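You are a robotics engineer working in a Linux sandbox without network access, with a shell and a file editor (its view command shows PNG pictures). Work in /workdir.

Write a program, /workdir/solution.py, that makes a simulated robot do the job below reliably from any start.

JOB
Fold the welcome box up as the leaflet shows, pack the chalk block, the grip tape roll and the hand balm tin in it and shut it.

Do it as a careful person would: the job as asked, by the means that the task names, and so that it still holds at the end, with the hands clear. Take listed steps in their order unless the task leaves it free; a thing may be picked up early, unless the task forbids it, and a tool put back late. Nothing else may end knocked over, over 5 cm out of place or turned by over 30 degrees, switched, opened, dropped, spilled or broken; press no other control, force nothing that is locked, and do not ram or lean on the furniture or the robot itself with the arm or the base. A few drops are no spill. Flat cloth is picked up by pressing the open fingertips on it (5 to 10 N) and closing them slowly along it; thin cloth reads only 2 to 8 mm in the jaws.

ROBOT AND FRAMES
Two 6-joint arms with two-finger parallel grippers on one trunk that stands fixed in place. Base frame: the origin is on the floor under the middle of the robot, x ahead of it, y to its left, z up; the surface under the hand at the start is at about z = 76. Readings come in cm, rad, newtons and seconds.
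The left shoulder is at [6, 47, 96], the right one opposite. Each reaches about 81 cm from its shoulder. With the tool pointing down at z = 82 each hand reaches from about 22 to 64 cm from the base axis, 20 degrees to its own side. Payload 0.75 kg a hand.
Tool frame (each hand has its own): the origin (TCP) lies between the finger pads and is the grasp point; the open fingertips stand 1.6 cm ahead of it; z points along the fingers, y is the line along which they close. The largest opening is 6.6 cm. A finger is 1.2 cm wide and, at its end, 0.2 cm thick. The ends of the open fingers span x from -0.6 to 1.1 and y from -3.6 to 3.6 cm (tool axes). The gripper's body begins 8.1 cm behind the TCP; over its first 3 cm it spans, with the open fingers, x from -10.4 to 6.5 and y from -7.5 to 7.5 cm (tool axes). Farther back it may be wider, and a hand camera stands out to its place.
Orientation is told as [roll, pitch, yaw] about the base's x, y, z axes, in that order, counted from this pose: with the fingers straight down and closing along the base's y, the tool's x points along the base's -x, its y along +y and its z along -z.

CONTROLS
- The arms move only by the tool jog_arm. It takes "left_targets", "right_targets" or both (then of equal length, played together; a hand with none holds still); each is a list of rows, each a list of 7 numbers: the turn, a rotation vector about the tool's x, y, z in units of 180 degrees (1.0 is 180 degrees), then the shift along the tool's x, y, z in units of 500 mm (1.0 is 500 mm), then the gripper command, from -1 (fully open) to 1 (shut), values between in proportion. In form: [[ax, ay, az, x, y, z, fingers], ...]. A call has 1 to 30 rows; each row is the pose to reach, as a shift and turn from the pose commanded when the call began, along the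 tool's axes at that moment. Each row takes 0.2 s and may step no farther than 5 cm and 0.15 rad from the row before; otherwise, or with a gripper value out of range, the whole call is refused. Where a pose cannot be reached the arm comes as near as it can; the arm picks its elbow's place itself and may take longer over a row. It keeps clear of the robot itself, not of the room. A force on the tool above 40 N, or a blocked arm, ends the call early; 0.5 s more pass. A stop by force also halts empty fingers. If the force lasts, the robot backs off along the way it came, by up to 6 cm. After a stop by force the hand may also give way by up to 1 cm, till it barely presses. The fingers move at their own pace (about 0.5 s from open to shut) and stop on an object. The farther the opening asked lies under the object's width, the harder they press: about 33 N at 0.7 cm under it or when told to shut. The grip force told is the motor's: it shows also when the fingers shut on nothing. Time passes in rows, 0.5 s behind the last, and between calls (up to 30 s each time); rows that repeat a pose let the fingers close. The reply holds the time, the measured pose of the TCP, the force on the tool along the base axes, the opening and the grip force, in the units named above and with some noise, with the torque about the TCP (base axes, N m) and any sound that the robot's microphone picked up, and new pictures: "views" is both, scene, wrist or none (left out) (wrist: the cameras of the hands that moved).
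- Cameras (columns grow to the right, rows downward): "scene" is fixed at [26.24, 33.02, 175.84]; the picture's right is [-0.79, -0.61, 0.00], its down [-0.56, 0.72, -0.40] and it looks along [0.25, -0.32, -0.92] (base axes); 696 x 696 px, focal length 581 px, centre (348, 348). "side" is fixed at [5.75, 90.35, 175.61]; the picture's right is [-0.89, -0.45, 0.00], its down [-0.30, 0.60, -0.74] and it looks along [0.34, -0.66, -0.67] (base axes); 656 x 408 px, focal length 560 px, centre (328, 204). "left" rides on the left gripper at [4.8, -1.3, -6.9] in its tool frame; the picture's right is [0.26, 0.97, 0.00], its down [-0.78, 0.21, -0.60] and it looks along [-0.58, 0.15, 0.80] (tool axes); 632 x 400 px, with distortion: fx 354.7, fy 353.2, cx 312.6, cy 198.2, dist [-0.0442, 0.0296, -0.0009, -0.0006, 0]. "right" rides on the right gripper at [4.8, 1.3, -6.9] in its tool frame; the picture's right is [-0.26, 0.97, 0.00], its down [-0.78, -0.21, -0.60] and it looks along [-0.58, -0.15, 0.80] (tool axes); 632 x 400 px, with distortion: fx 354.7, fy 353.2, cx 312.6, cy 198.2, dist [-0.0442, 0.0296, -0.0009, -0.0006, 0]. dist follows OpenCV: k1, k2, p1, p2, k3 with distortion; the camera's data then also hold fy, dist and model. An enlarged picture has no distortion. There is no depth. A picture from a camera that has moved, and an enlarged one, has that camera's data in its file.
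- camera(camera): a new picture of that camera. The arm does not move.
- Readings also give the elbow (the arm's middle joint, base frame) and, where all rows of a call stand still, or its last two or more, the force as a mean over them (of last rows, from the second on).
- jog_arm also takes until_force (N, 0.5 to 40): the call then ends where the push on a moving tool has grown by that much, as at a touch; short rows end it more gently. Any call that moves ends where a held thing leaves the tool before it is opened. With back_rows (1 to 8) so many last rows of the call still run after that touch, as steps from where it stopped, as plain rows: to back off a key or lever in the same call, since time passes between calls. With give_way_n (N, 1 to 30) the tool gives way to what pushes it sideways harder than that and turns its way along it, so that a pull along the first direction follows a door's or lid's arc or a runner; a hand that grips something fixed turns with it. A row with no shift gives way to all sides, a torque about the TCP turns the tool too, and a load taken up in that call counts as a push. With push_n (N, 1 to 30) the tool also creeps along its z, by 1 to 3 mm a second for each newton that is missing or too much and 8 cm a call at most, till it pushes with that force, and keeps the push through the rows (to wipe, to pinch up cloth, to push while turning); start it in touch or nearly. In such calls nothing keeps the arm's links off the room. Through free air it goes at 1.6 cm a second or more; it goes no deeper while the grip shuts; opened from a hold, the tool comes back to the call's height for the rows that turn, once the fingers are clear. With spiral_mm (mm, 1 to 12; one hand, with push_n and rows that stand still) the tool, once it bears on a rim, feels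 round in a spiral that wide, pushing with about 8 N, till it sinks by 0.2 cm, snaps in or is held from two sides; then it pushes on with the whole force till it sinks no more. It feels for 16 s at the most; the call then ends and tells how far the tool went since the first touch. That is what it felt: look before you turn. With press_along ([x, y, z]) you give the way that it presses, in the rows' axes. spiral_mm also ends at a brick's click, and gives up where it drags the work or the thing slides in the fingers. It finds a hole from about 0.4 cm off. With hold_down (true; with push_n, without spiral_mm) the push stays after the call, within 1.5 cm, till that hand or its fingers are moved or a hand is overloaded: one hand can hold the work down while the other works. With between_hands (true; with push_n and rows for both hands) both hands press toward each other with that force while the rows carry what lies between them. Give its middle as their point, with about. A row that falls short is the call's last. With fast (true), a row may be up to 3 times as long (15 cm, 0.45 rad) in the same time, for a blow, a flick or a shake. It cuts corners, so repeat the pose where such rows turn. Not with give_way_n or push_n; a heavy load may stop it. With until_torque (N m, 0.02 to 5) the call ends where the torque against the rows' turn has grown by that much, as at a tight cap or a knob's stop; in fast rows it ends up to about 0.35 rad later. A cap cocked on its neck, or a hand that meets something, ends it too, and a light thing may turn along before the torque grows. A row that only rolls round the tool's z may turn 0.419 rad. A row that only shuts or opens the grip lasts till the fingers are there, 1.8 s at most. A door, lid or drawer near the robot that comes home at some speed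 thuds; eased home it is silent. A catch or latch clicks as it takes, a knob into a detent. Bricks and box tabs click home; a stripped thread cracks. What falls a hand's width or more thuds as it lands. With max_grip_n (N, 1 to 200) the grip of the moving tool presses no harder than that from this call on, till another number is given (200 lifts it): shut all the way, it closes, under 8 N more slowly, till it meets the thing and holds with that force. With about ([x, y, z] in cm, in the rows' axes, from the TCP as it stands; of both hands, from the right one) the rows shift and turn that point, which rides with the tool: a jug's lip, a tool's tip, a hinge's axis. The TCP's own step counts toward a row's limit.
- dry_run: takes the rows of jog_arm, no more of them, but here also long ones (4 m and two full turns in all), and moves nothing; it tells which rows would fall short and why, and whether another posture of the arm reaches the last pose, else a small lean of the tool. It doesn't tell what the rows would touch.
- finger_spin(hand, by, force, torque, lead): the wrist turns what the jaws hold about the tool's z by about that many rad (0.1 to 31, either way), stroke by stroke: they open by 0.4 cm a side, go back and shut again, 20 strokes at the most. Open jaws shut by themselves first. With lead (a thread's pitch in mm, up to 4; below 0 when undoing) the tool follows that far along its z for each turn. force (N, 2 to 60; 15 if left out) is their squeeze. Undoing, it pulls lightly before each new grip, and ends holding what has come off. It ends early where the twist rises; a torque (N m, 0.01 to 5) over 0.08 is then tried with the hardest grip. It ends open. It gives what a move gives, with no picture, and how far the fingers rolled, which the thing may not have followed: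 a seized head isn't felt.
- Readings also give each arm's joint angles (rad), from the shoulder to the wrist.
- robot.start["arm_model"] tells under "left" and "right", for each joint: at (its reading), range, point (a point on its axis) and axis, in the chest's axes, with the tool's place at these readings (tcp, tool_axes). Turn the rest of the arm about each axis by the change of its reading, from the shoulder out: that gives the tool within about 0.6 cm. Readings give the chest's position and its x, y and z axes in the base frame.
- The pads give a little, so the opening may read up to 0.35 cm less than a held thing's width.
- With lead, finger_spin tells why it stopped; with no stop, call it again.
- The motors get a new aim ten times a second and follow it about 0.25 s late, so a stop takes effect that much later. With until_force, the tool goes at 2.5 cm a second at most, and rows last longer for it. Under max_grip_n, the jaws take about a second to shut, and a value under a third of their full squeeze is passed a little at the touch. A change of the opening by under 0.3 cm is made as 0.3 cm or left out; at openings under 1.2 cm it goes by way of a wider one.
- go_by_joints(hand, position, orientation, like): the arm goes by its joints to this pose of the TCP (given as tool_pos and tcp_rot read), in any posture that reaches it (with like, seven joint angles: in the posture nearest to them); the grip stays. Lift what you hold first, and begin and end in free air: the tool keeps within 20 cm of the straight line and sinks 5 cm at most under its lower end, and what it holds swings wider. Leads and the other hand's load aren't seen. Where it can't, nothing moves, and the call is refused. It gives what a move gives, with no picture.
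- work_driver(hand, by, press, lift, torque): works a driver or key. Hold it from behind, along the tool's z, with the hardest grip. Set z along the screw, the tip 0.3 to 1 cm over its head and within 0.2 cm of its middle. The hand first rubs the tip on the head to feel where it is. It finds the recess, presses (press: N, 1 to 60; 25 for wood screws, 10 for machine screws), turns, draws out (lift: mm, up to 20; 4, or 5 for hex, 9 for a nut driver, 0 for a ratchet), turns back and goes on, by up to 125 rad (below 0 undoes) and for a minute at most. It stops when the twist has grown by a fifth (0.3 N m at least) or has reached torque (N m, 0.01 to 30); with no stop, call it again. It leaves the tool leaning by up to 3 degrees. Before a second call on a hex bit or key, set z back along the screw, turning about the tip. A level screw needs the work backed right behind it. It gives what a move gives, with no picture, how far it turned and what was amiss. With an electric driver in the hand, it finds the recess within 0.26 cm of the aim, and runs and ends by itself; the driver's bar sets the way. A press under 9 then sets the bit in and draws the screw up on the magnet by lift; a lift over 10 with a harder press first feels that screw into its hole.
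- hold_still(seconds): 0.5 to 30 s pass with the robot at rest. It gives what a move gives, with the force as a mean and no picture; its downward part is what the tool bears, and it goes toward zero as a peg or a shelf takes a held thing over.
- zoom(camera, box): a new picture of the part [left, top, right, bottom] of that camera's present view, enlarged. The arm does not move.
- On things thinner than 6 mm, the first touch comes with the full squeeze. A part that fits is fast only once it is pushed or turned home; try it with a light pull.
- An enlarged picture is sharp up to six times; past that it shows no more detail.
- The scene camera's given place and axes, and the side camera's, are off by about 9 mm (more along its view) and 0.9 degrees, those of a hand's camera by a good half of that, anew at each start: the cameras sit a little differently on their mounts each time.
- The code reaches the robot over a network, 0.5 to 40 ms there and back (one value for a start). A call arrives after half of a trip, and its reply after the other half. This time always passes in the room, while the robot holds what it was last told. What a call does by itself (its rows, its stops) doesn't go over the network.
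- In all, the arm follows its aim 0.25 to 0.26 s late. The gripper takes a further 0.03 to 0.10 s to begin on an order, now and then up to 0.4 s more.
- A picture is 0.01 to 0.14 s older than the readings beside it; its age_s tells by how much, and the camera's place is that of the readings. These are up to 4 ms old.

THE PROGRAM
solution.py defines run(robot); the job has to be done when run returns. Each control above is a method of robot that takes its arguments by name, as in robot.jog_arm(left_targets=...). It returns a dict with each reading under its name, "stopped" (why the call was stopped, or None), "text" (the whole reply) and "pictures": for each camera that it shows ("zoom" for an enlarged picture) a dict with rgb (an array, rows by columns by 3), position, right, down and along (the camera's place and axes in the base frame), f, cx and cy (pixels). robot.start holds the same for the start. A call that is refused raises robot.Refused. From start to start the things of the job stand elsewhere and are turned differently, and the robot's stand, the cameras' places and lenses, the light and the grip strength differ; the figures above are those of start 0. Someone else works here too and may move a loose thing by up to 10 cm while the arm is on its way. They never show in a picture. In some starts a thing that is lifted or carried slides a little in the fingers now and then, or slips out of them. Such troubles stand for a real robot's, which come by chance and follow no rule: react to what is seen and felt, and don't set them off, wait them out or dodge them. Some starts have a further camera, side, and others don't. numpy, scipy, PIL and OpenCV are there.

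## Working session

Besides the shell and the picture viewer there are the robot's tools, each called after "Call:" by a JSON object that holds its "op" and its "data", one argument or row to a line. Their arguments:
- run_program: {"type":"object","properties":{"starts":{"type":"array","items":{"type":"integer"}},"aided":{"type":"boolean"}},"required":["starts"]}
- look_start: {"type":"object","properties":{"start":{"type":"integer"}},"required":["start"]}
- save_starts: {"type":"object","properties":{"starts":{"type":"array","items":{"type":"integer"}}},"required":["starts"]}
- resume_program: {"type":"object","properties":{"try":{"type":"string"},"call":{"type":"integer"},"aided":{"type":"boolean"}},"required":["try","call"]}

Start 0 reads:
t: 0.0
left_tool_pos: [26.36, 12.21, 107.72]
left_tcp_rot: [0.009, 0.004, 0.0]
left_wrist_force: [-0.2, 0.2, 0.8]
left_moment: [0.03, 0.02, 0.02]
left_grip_width: 6.59
left_gripper_force: 0.1
left_joint angles: [1.042, 0.159, 0.0, 1.311, 0.0, 1.681, 1.042]
left_elbow: [11.4, 37.79, 124.7]
right_tool_pos: [32.39, -14.35, 106.55]
right_tcp_rot: [-0.007, 0.007, 0.002]
right_wrist_force: [0.4, -0.1, 0.2]
right_moment: [0.02, -0.01, -0.01]
right_grip_width: 6.59
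right_gripper_force: 0.0
right_joint angles: [0.89, 0.218, 0.0, 1.269, 0.0, 1.665, 0.888]
right_elbow: [13.71, -37.4, 123.99]
chest position: [-0.03, -0.0, 96.0]
chest axes: [[1.0, 0.0, 0.0], [0.0, 1.0, 0.0], [0.0, 0.0, 1.0]]
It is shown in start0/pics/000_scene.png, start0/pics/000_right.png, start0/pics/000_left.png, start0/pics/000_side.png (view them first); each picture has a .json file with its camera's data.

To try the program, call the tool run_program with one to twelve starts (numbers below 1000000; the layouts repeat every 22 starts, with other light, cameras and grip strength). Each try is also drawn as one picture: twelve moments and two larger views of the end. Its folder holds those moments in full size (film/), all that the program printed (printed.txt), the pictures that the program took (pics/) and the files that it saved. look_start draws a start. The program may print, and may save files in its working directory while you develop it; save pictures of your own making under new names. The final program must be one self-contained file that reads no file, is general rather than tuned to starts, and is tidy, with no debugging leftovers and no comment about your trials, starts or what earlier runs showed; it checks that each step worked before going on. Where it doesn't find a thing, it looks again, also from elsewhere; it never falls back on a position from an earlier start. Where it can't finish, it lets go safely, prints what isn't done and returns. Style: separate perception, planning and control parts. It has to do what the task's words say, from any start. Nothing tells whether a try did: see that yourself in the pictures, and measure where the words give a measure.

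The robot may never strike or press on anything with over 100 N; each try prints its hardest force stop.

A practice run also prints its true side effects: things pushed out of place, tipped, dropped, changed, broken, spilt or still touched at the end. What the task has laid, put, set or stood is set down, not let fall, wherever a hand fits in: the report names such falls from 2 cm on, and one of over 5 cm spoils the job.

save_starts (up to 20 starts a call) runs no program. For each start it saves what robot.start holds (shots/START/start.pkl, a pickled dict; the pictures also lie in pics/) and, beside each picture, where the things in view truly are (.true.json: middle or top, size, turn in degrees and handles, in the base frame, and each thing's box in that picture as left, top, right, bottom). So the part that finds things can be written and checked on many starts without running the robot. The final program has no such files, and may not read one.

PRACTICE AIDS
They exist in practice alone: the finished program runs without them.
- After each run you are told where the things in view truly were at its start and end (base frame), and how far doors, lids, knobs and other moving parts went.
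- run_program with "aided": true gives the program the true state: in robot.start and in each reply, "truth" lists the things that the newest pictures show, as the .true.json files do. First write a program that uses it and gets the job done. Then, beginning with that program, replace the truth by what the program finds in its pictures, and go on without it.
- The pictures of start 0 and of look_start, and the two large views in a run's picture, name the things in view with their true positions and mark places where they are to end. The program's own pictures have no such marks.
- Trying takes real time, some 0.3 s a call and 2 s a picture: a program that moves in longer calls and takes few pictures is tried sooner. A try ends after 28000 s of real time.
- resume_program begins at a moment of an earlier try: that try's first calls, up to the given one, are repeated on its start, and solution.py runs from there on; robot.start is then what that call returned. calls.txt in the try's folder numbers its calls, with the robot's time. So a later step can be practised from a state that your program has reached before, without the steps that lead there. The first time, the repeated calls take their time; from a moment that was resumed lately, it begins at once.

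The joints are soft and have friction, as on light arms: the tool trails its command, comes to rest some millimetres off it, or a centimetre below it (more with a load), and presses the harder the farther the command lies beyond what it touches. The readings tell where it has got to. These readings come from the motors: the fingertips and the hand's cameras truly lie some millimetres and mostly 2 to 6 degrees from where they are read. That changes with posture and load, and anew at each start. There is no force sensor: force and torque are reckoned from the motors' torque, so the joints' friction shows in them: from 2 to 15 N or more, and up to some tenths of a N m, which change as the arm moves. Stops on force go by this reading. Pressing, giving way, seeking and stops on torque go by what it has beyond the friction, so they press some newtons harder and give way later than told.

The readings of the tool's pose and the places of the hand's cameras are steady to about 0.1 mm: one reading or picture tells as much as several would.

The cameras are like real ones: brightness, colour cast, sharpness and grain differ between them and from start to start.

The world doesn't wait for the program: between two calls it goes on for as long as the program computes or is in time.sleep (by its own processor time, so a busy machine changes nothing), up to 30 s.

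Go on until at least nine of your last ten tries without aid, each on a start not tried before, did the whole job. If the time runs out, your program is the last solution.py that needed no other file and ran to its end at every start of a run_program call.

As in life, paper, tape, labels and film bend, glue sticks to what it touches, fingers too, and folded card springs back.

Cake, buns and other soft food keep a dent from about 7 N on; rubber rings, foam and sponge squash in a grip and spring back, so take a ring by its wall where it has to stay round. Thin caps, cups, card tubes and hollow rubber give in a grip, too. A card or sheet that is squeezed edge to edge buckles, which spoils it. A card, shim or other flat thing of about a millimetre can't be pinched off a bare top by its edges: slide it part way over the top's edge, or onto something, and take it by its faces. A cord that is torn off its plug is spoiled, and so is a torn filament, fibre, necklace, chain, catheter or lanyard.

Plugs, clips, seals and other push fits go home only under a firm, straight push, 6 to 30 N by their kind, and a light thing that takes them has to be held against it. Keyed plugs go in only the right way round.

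```bash
cd /workdir && ls -laR . | head -60 && cat start0/pics/*.json | head -150
```

```text
.:
total 16
drwxr-xr-x  4 agent agent 4096 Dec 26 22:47 .
drwxr-xr-x 22 root  root  4096 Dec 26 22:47 ..
drwxr-xr-x  2 agent agent 4096 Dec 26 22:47 pics
drwxr-xr-x  3 agent agent 4096 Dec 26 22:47 start0

./pics:
total 8
drwxr-xr-x 2 agent agent 4096 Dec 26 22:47 .
drwxr-xr-x 4 agent agent 4096 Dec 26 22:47 ..

./start0:
total 12
drwxr-xr-x 3 agent agent 4096 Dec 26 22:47 .
drwxr-xr-x 4 agent agent 4096 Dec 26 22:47 ..
drwxr-xr-x 2 agent agent 4096 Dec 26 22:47 pics

./start0/pics:
total 1772
drwxr-xr-x 2 agent agent   4096 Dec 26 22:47 .
drwxr-xr-x 3 agent agent   4096 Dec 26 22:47 ..
-rw-r--r-- 1 agent agent    276 Jan  1  1970 000_left.json
-rw-r--r-- 1 agent agent 333514 Jan  1  1970 000_left.png
-rw-r--r-- 1 agent agent    276 Jan  1  1970 000_right.json
-rw-r--r-- 1 agent agent 319180 Jan  1  1970 000_right.png
-rw-r--r-- 1 agent agent    196 Jan  1  1970 000_scene.json
-rw-r--r-- 1 agent agent 692182 Jan  1  1970 000_scene.png
-rw-r--r-- 1 agent agent    195 Jan  1  1970 000_side.json
-rw-r--r-- 1 agent agent 440778 Jan  1  1970 000_side.png
{"position": [21.57, 10.92, 114.68], "right": [-0.2571, 0.9664, 0.0086], "down": [0.7781, 0.2018, 0.5948], "along": [0.5731, 0.1597, -0.8037], "f": 354.7, "cx": 312.6, "cy": 198.2, "fy": 353.2, "dist": [-0.0442, 0.0296, -0.0009, -0.0006, 0], "model": "radial", "age_s": 0.037}{"position": [27.6, -13.05, 113.46], "right": [0.2532, 0.9674, -0.0092], "down": [0.7802, -0.1985, 0.5931], "along": [0.572, -0.1574, -0.805], "f": 354.7, "cx": 312.6, "cy": 198.2, "fy": 353.2, "dist": [-0.0442, 0.0296, -0.0009, -0.0006, 0], "model": "radial", "age_s": 0.039}{"position": [26.24, 33.02, 175.84], "right": [-0.7901, -0.613, 0.0], "down": [-0.5614,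 0.7235, -0.4017], "along": [0.2463, -0.3174, -0.9158], "f": 581.1, "cx": 348.0, "cy": 348.0, "age_s": 0.052}{"position": [5.75, 90.35, 175.61], "right": [-0.893, -0.4501, 0.0], "down": [-0.3006, 0.5963, -0.7444], "along": [0.3351, -0.6647, -0.6678], "f": 560.5, "cx": 328.0, "cy": 204.0, "age_s": 0.106}
```

View /workdir/start0/pics/000_scene.png

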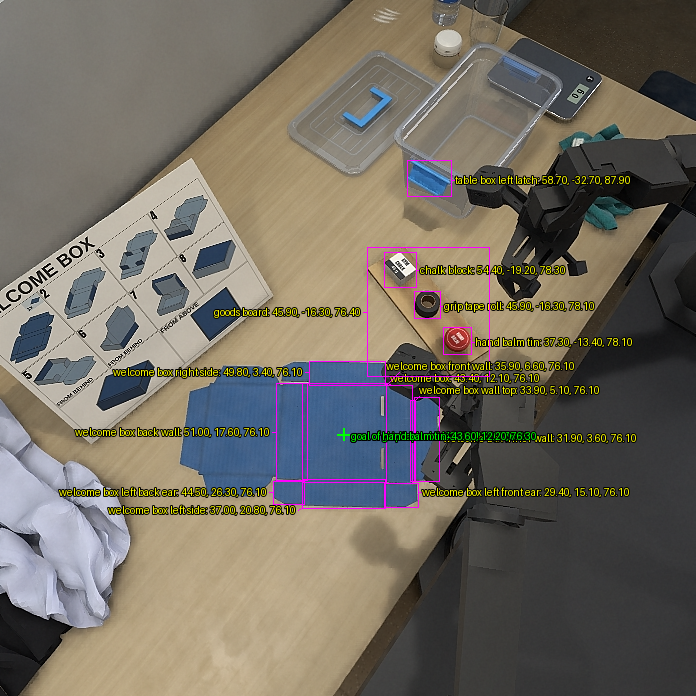

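View /workdir/start0/pics/000_right.png

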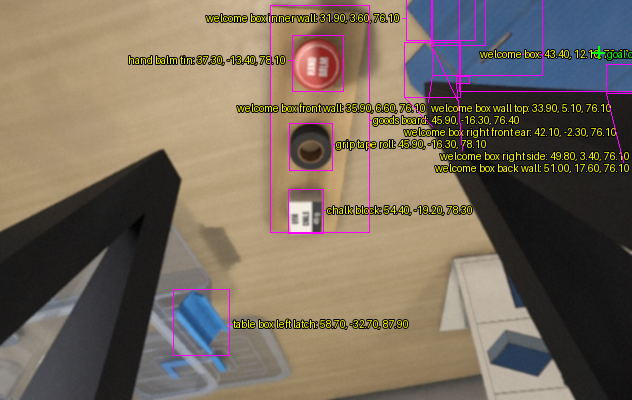

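View /workdir/start0/pics/000_left.png

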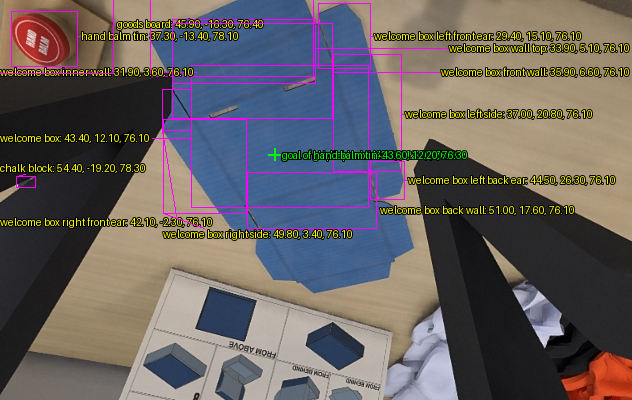

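View /workdir/start0/pics/000_side.png

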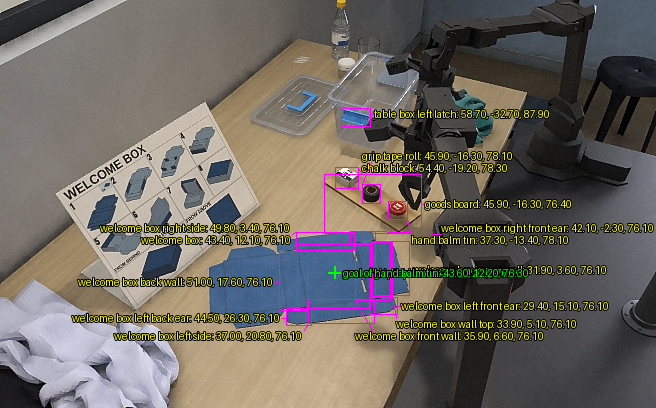

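Call:
{"op": "save_starts", "data": {
  "starts": [0,1,2,3,4,5,6,7,8,9,10,11,12,13,14,15,16,17,18,19]
}}

```text
shots/0: start.pkl, pics/000_scene.true.json, pics/000_right.true.json, pics/000_left.true.json, pics/000_side.true.json
shots/1: start.pkl, pics/000_scene.true.json, pics/000_right.true.json, pics/000_left.true.json, pics/000_side.true.json
shots/2: start.pkl, pics/000_scene.true.json, pics/000_right.true.json, pics/000_left.true.json, pics/000_side.true.json
shots/3: start.pkl, pics/000_scene.true.json, pics/000_right.true.json, pics/000_left.true.json, pics/000_side.true.json
shots/4: start.pkl, pics/000_scene.true.json, pics/000_right.true.json, pics/000_left.true.json, pics/000_side.true.json
shots/5: start.pkl, pics/000_scene.true.json, pics/000_right.true.json, pics/000_left.true.json, pics/000_side.true.json
shots/6: start.pkl, pics/000_scene.true.json, pics/000_right.true.json, pics/000_left.true.json, pics/000_side.true.json
shots/7: start.pkl, pics/000_scene.true.json, pics/000_right.true.json, pics/000_left.true.json, pics/000_side.true.json
shots/8: start.pkl, pics/000_scene.true.json, pics/000_right.true.json, pics/000_left.true.json, pics/000_side.true.json
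shots/9: start.pkl, pics/000_scene.true.json, pics/000_right.true.json, pics/000_left.true.json, pics/000_side.true.json
shots/10: start.pkl, pics/000_scene.true.json, pics/000_right.true.json, pics/000_left.true.json, pics/000_side.true.json
shots/11: start.pkl, pics/000_scene.true.json, pics/000_right.true.json, pics/000_left.true.json, pics/000_side.true.json
shots/12: start.pkl, pics/000_scene.true.json, pics/000_right.true.json, pics/000_left.true.json, pics/000_side.true.json
shots/13: start.pkl, pics/000_scene.true.json, pics/000_right.true.json, pics/000_left.true.json, pics/000_side.true.json
shots/14: start.pkl, pics/000_scene.true.json, pics/000_right.true.json, pics/000_left.true.json, pics/000_side.true.json
shots/15: start.pkl, pics/000_scene.true.json, pics/000_right.true.json, pics/000_left.true.json, pics/000_side.true.json
shots/16: start.pkl, pics/000_scene.true.json, pics/000_right.true.json, pics/000_left.true.json, pics/000_side.true.json
shots/17: start.pkl, pics/000_scene.true.json, pics/000_right.true.json, pics/000_left.true.json, pics/000_side.true.json
shots/18: start.pkl, pics/000_scene.true.json, pics/000_right.true.json, pics/000_left.true.json, pics/000_side.true.json
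shots/19: start.pkl, pics/000_scene.true.json, pics/000_right.true.json, pics/000_left.true.json, pics/000_side.true.json
```

```bash
cd /workdir && ls -R shots | head -40; nproc; free -g; python3 -c "import numpy, scipy, cv2, PIL; print(numpy.__version__, scipy.__version__, cv2.__version__, PIL.__version__)"; python3 -c "import mujoco" ; pip list 2>/dev/null | head -50
```

```text
shots:
0
1
10
11
12
13
14
15
16
17
18
19
2
3
4
5
6
7
8
9

shots/0:
pics
start.pkl

shots/0/pics:
000_left.json
000_left.png
000_left.true.json
000_right.json
000_right.png
000_right.true.json
000_scene.json
000_scene.png
000_scene.true.json
000_side.json
000_side.png
000_side.true.json

2
               total        used        free      shared  buff/cache   available
Mem:               3           0           3           0           0           3
Swap:              0           0           0
2.3.5 1.16.1 4.12.0 12.3.0
```

```bash
cd /workdir && cat shots/0/pics/000_scene.true.json; echo; python3 -c "
import pickle
d=pickle.load(open('shots/0/start.pkl','rb'))
for k,v in d.items():
    if k=='pictures':
        for c,p in v.items(): print(c,{a:(b.shape if hasattr(b,'shape') and a=='rgb' else b) for a,b in p.items()})
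    else: print(k,repr(v))
"
```

```text
{"time_s": 0.0, "things": [{"name": "welcome box", "centre": [43.4, 12.1, 76.1], "size": [17.3, 14.3, 0.3], "yaw": -54.0, "tilt": 0, "foot_top_z": [76.0, 76.3], "box": [302, 383, 386, 482]}, {"name": "chalk block", "centre": [54.4, -19.2, 78.3], "size": [5.0, 4.0, 2.8], "yaw": 165.0, "tilt": 0, "foot_top_z": [76.9, 79.7], "box": [384, 252, 416, 287]}, {"name": "welcome box inside", "top": [43.6, 12.2, 76.3], "size": [14.6, 10.6], "yaw": -54.0}, {"name": "grip tape roll", "centre": [45.9, -16.3, 78.1], "size": [4.5, 4.6, 2.5], "yaw": 161.0, "tilt": 0, "foot_top_z": [76.9, 79.4], "box": [414, 291, 440, 318]}, {"name": "hand balm tin", "centre": [37.3, -13.4, 78.1], "size": [4.7, 4.7, 2.4], "yaw": 161.0, "tilt": 0, "foot_top_z": [76.9, 79.3], "box": [443, 327, 471, 354]}, {"name": "welcome box left front ear", "centre": [29.4, 15.1, 76.1], "handles": [[28.2, 13.2, 76.1]], "moves": "turns", "axis": [-0.59, 0.81, 0.0], "pivot": [31.5, 16.8, 76.1], "now": -0.0, "shut_open": [90.0, 0.0], "box": [384, 483, 418, 507]}, {"name": "welcome box inner wall", "centre": [31.9, 3.6, 76.1], "handles": [[30.9, 2.9, 76.1]], "moves": "turns", "axis": [-0.59, 0.81, 0.0], "pivot": [33.6, 4.9, 76.1], "now": 0.0, "shut_open": [90.0, 0.0], "box": [414, 397, 439, 481]}, {"name": "welcome box wall top", "centre": [33.9, 5.1, 76.1], "moves": "turns", "axis": [-0.59, 0.81, 0.0], "pivot": [34.2, 5.3, 76.1], "now": 0.0, "shut_open": [90.0, 0.0], "box": [410, 400, 415, 481]}, {"name": "goods board", "centre": [45.9, -16.3, 76.4], "size": [27.0, 9.0, 0.9], "yaw": 161.0, "tilt": 0, "foot_top_z": [76.0, 76.9], "box": [367, 247, 489, 376]}, {"name": "welcome box front wall", "centre": [35.9, 6.6, 76.1], "moves": "turns", "axis": [-0.59, 0.81, 0.0], "pivot": [37.7, 7.8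, 76.1], "now": -0.0, "shut_open": [90.0, 0.0], "box": [386, 385, 412, 483]}, {"name": "welcome box right front ear", "centre": [42.1, -2.3, 76.1], "handles": [[40.2, -3.2, 76.1]], "moves": "turns", "axis": [-0.59, 0.81, 0.0], "pivot": [44.4, -0.7, 76.1], "now": -0.0, "shut_open": [90.0, 0.0]}, {"name": "welcome box left side", "centre": [37.0, 20.8, 76.1], "moves": "turns", "axis": [0.81, 0.59, 0.0], "pivot": [38.3, 19.1, 76.1], "now": 0.0, "shut_open": [90.0, 0.0], "box": [302, 479, 385, 508]}, {"name": "table box left latch", "centre": [58.7, -32.7, 87.9], "handles": [[58.7, -32.8, 87.1]], "moves": "turns", "axis": [-1.0, -0.02, 0.0], "pivot": [58.7, -33.4, 89.8], "now": 148.0, "shut_open": [0.0, 150.0], "box": [407, 160, 451, 196]}, {"name": "welcome box right side", "centre": [49.8, 3.4, 76.1], "moves": "turns", "axis": [-0.81, -0.59, 0.0], "pivot": [48.6, 5.1, 76.1], "now": -0.0, "shut_open": [90.0, 0.0], "box": [309, 361, 385, 385]}, {"name": "welcome box left back ear", "centre": [44.5, 26.3, 76.1], "handles": [[46.5, 26.6, 76.1]], "moves": "turns", "axis": [0.59, -0.81, 0.0], "pivot": [42.5, 24.9, 76.1], "now": 0.0, "shut_open": [90.0, 0.0], "box": [273, 481, 304, 504]}, {"name": "welcome box back wall", "centre": [51.0, 17.6, 76.1], "moves": "turns", "axis": [0.59, -0.81, 0.0], "pivot": [49.2, 16.3, 76.1], "now": -0.0, "shut_open": [90.0, 0.0], "box": [276, 383, 307, 480]}]}
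stopped None
text 't: 0.0\nleft_tool_pos: [26.36, 12.21, 107.72]\nleft_tcp_rot: [0.009, 0.004, 0.0]\nleft_wrist_force: [-0.2, 0.2, 0.8]\nleft_moment: [0.03, 0.02, 0.02]\nleft_grip_width: 6.59\nleft_gripper_force: 0.1\nleft_joint angles: [1.042, 0.159, 0.0, 1.311, 0.0, 1.681, 1.042]\nleft_elbow: [11.4, 37.79, 124.7]\nright_tool_pos: [32.39, -14.35, 106.55]\nright_tcp_rot: [-0.007, 0.007, 0.002]\nright_wrist_force: [0.4, -0.1, 0.2]\nright_moment: [0.02, -0.01, -0.01]\nright_grip_width: 6.59\nright_gripper_force: 0.0\nright_joint angles: [0.89, 0.218, 0.0, 1.269, 0.0, 1.665, 0.888]\nright_elbow: [13.71, -37.4, 123.99]\nchest position: [-0.03, -0.0, 96.0]\nchest axes: [[1.0, 0.0, 0.0], [0.0, 1.0, 0.0], [0.0, 0.0, 1.0]]'
t 0.0
left_tool_pos [26.36, 12.21, 107.72]
left_tcp_rot [0.009, 0.004, 0.0]
left_wrist_force [-0.2, 0.2, 0.8]
left_moment [0.03, 0.02, 0.02]
left_grip_width 6.59
left_gripper_force 0.1
left_joint angles [1.042, 0.159, 0.0, 1.311, 0.0, 1.681, 1.042]
left_elbow [11.4, 37.79, 124.7]
right_tool_pos [32.39, -14.35, 106.55]
right_tcp_rot [-0.007, 0.007, 0.002]
right_wrist_force [0.4, -0.1, 0.2]
right_moment [0.02, -0.01, -0.01]
right_grip_width 6.59
right_gripper_force 0.0
right_joint angles [0.89, 0.218, 0.0, 1.269, 0.0, 1.665, 0.888]
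right_elbow [13.71, -37.4, 123.99]
chest position [-0.03, -0.0, 96.0]
chest axes [[1.0, 0.0, 0.0], [0.0, 1.0, 0.0], [0.0, 0.0, 1.0]]
scene {'position': array([ 26.24,  33.02, 175.84]), 'right': array([-0.7901, -0.613 ,  0.    ]), 'down': array([-0.5614,  0.7235, -0.4017]), 'along': array([ 0.2463, -0.3174, -0.9158]), 'f': 581.1, 'cx': 348.0, 'cy': 348.0, 'age_s': 0.052, 'rgb': (696, 696, 3)}
right {'position': array([ 27.6 , -13.05, 113.46]), 'right': array([ 0.2532,  0.9674, -0.0092]), 'down': array([ 0.7802, -0.1985,  0.5931]), 'along': array([ 0.572 , -0.1574, -0.805 ]), 'f': 354.7, 'cx': 312.6, 'cy': 198.2, 'fy': 353.2, 'dist': array([-0.0442,  0.0296, -0.0009, -0.0006,  0.    ]), 'model': 'radial', 'age_s': 0.039, 'rgb': (400, 632, 3)}
left {'position': array([ 21.57,  10.92, 114.68]), 'right': array([-0.2571,  0.9664,  0.0086]), 'down': array([0.7781, 0.2018, 0.5948]), 'along': array([ 0.5731,  0.1597, -0.8037]), 'f': 354.7, 'cx': 312.6, 'cy': 198.2, 'fy': 353.2, 'dist': array([-0.0442,  0.0296, -0.0009, -0.0006,  0.    ]), 'model': 'radial', 'age_s': 0.037, 'rgb': (400, 632, 3)}
side {'position': array([  5.75,  90.35, 175.61]), 'right': array([-0.893 , -0.4501,  0.    ]), 'down': array([-0.3006,  0.5963, -0.7444]), 'along': array([ 0.3351, -0.6647, -0.6678]), 'f': 560.5, 'cx': 328.0, 'cy': 204.0, 'age_s': 0.106, 'rgb': (408, 656, 3)}
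arm_model {'left': {'at': [1.04161, 0.15917, 0.0, 1.31074, 0.0, 1.6811, 1.04109], 'range': [[-3.05433, 3.05433], [-1.81514, 1.22173], [0.0, 0.0], [0.03491, 3.10669], [-3.05433, 3.05433], [-1.8326, 2.19911], [-3.05433, 3.05433]], 'point': [[6.0, 47.0, -4.81], [6.0, 47.0, 0.0], [6.0, 47.0, 0.0], [11.37, 37.82, 28.68], [21.41, 20.64, 30.69], [26.44, 12.05, 31.7], [26.39, 12.14, 21.22]], 'axis': [[0.0, 0.0, -1.0], [0.8632, 0.5048, 0.0], [0.0, 0.0, 0.0], [0.8632, 0.5048, 0.0], [-0.5022, 0.8588, -0.1006], [0.8632, 0.5048, 0.0001], [0.0047, -0.0082, 1.0]], 'slides': [False, False, False, False, False, False, False], 'tcp': [26.35, 12.22, 11.72], 'tool_axes': [[-1.0, -0.0003, 0.0039], [-0.0003, 1.0, 0.0082], [-0.0039, 0.0082, -1.0]]}, 'right': {'at': [0.89099, 0.21799, 0.0, 1.26955, 0.00087, 1.66435, 0.88837], 'range': [[-3.05433, 3.05433], [-1.81514, 1.22173], [0.0, 0.0], [0.03491, 3.10669], [-3.05433, 3.05433], [-1.8326, 2.19911], [-3.05433, 3.05433]], 'point': [[6.0, -47.0, -4.81], [6.0, -47.0, 0.0], [6.0, -47.0, 0.0], [13.73, -37.43, 28.0], [26.26, -21.93, 29.67], [32.53, -14.19, 30.5], [32.45, -14.26, 20.03]], 'axis': [[0.0, 0.0, 1.0], [-0.7777, 0.6287, 0.0], [0.0, 0.0, 0.0], [-0.7777, 0.6287, 0.0], [0.6265, 0.775, 0.0833], [-0.7777, 0.6286, 0.0009], [-0.0071, -0.0074, -0.9999]], 'slides': [False, False, False, False, False, False, False], 'tcp': [32.39, -14.33, 10.53], 'tool_axes': [[-1.0, -0.0018, 0.0063], [-0.0018, 1.0, -0.0074], [-0.0063, -0.0074, -1.0]]}}
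```

Call:
{"op": "save_starts", "data": {
  "starts": [20,21]
}}

```text
shots/20: start.pkl, pics/000_scene.true.json, pics/000_right.true.json, pics/000_left.true.json, pics/000_side.true.json
shots/21: start.pkl, pics/000_scene.true.json, pics/000_right.true.json, pics/000_left.true.json, pics/000_side.true.json
```

View /workdir/shots/0/pics/000_scene.png

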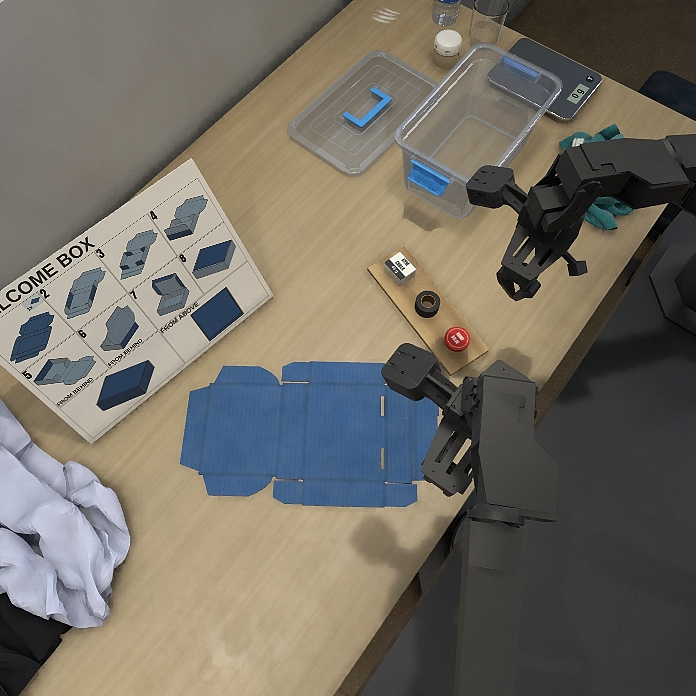

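```bash
cd /workdir && cat > montage.py <<'E'
import sys,cv2,numpy as np
def mont(files,out,cols=4,w=480,labels=None):
    ims=[]
    for i,f in enumerate(files):
        im=cv2.imread(f) if isinstance(f,str) else f
        if im is None: im=np.zeros((100,100,3),np.uint8)
        h=int(im.shape[0]*w/im.shape[1]); im=cv2.resize(im,(w,h),interpolation=cv2.INTER_AREA)
        if labels: 
            cv2.putText(im,str(labels[i]),(5,20),0,0.6,(0,0,0),3);cv2.putText(im,str(labels[i]),(5,20),0,0.6,(0,255,255),1)
        ims.append(im)
    H=max(i.shape[0] for i in ims)
    ims=[np.pad(i,((0,H-i.shape[0]),(0,0),(0,0))) for i in ims]
    while len(ims)%cols: ims.append(np.zeros_like(ims[0]))
    cv2.imwrite(out,np.vstack([np.hstack(ims[i:i+cols]) for i in range(0,len(ims),cols)]))
if __name__=='__main__':
    import os
    mont(sys.argv[4:],sys.argv[1],int(sys.argv[2]),int(sys.argv[3]),[os.path.basename(f)[:-4] for f in sys.argv[4:]])
E
mkdir -p v; python3 -c "
from montage import *
mont([f'shots/{i}/pics/000_scene.png' for i in range(12)],'v/a.png',4,480,list(range(12)))
mont([f'shots/{i}/pics/000_scene.png' for i in range(12,22)],'v/b.png',4,480,list(range(12,22)))
"
python3 -c "
import json,glob,pickle
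for i in range(22):
    T={}
    for f in glob.glob(f'shots/{i}/pics/*.true.json'):
        for t in json.load(open(f))['things']: T.setdefault(t['name'],t)
    d=pickle.load(open(f'shots/{i}/start.pkl','rb'))
    print(i,'side' in d, d['scene']['position'],d['scene']['rgb'].shape,d['scene']['f'],d['left_tool_pos'],d['right_tool_pos'],d['chest position'])
    for n in ['welcome box','welcome box inside','goods board','chalk block','grip tape roll','hand balm tin']:
        t=T.get(n,{}); print('    ',n,t.get('centre',t.get('top')),t.get('size'),t.get('yaw'))
    print('    ',[n for n in T if not n.startswith('welcome') and n not in ['goods board','chalk block','grip tape roll','hand balm tin']])
"
```

```text
Traceback (most recent call last):
  File "<string>", line 8, in <module>
    print(i,'side' in d, d['scene']['position'],d['scene']['rgb'].shape,d['scene']['f'],d['left_tool_pos'],d['right_tool_pos'],d['chest position'])
                         ~^^^^^^^^^
KeyError: 'scene'
```

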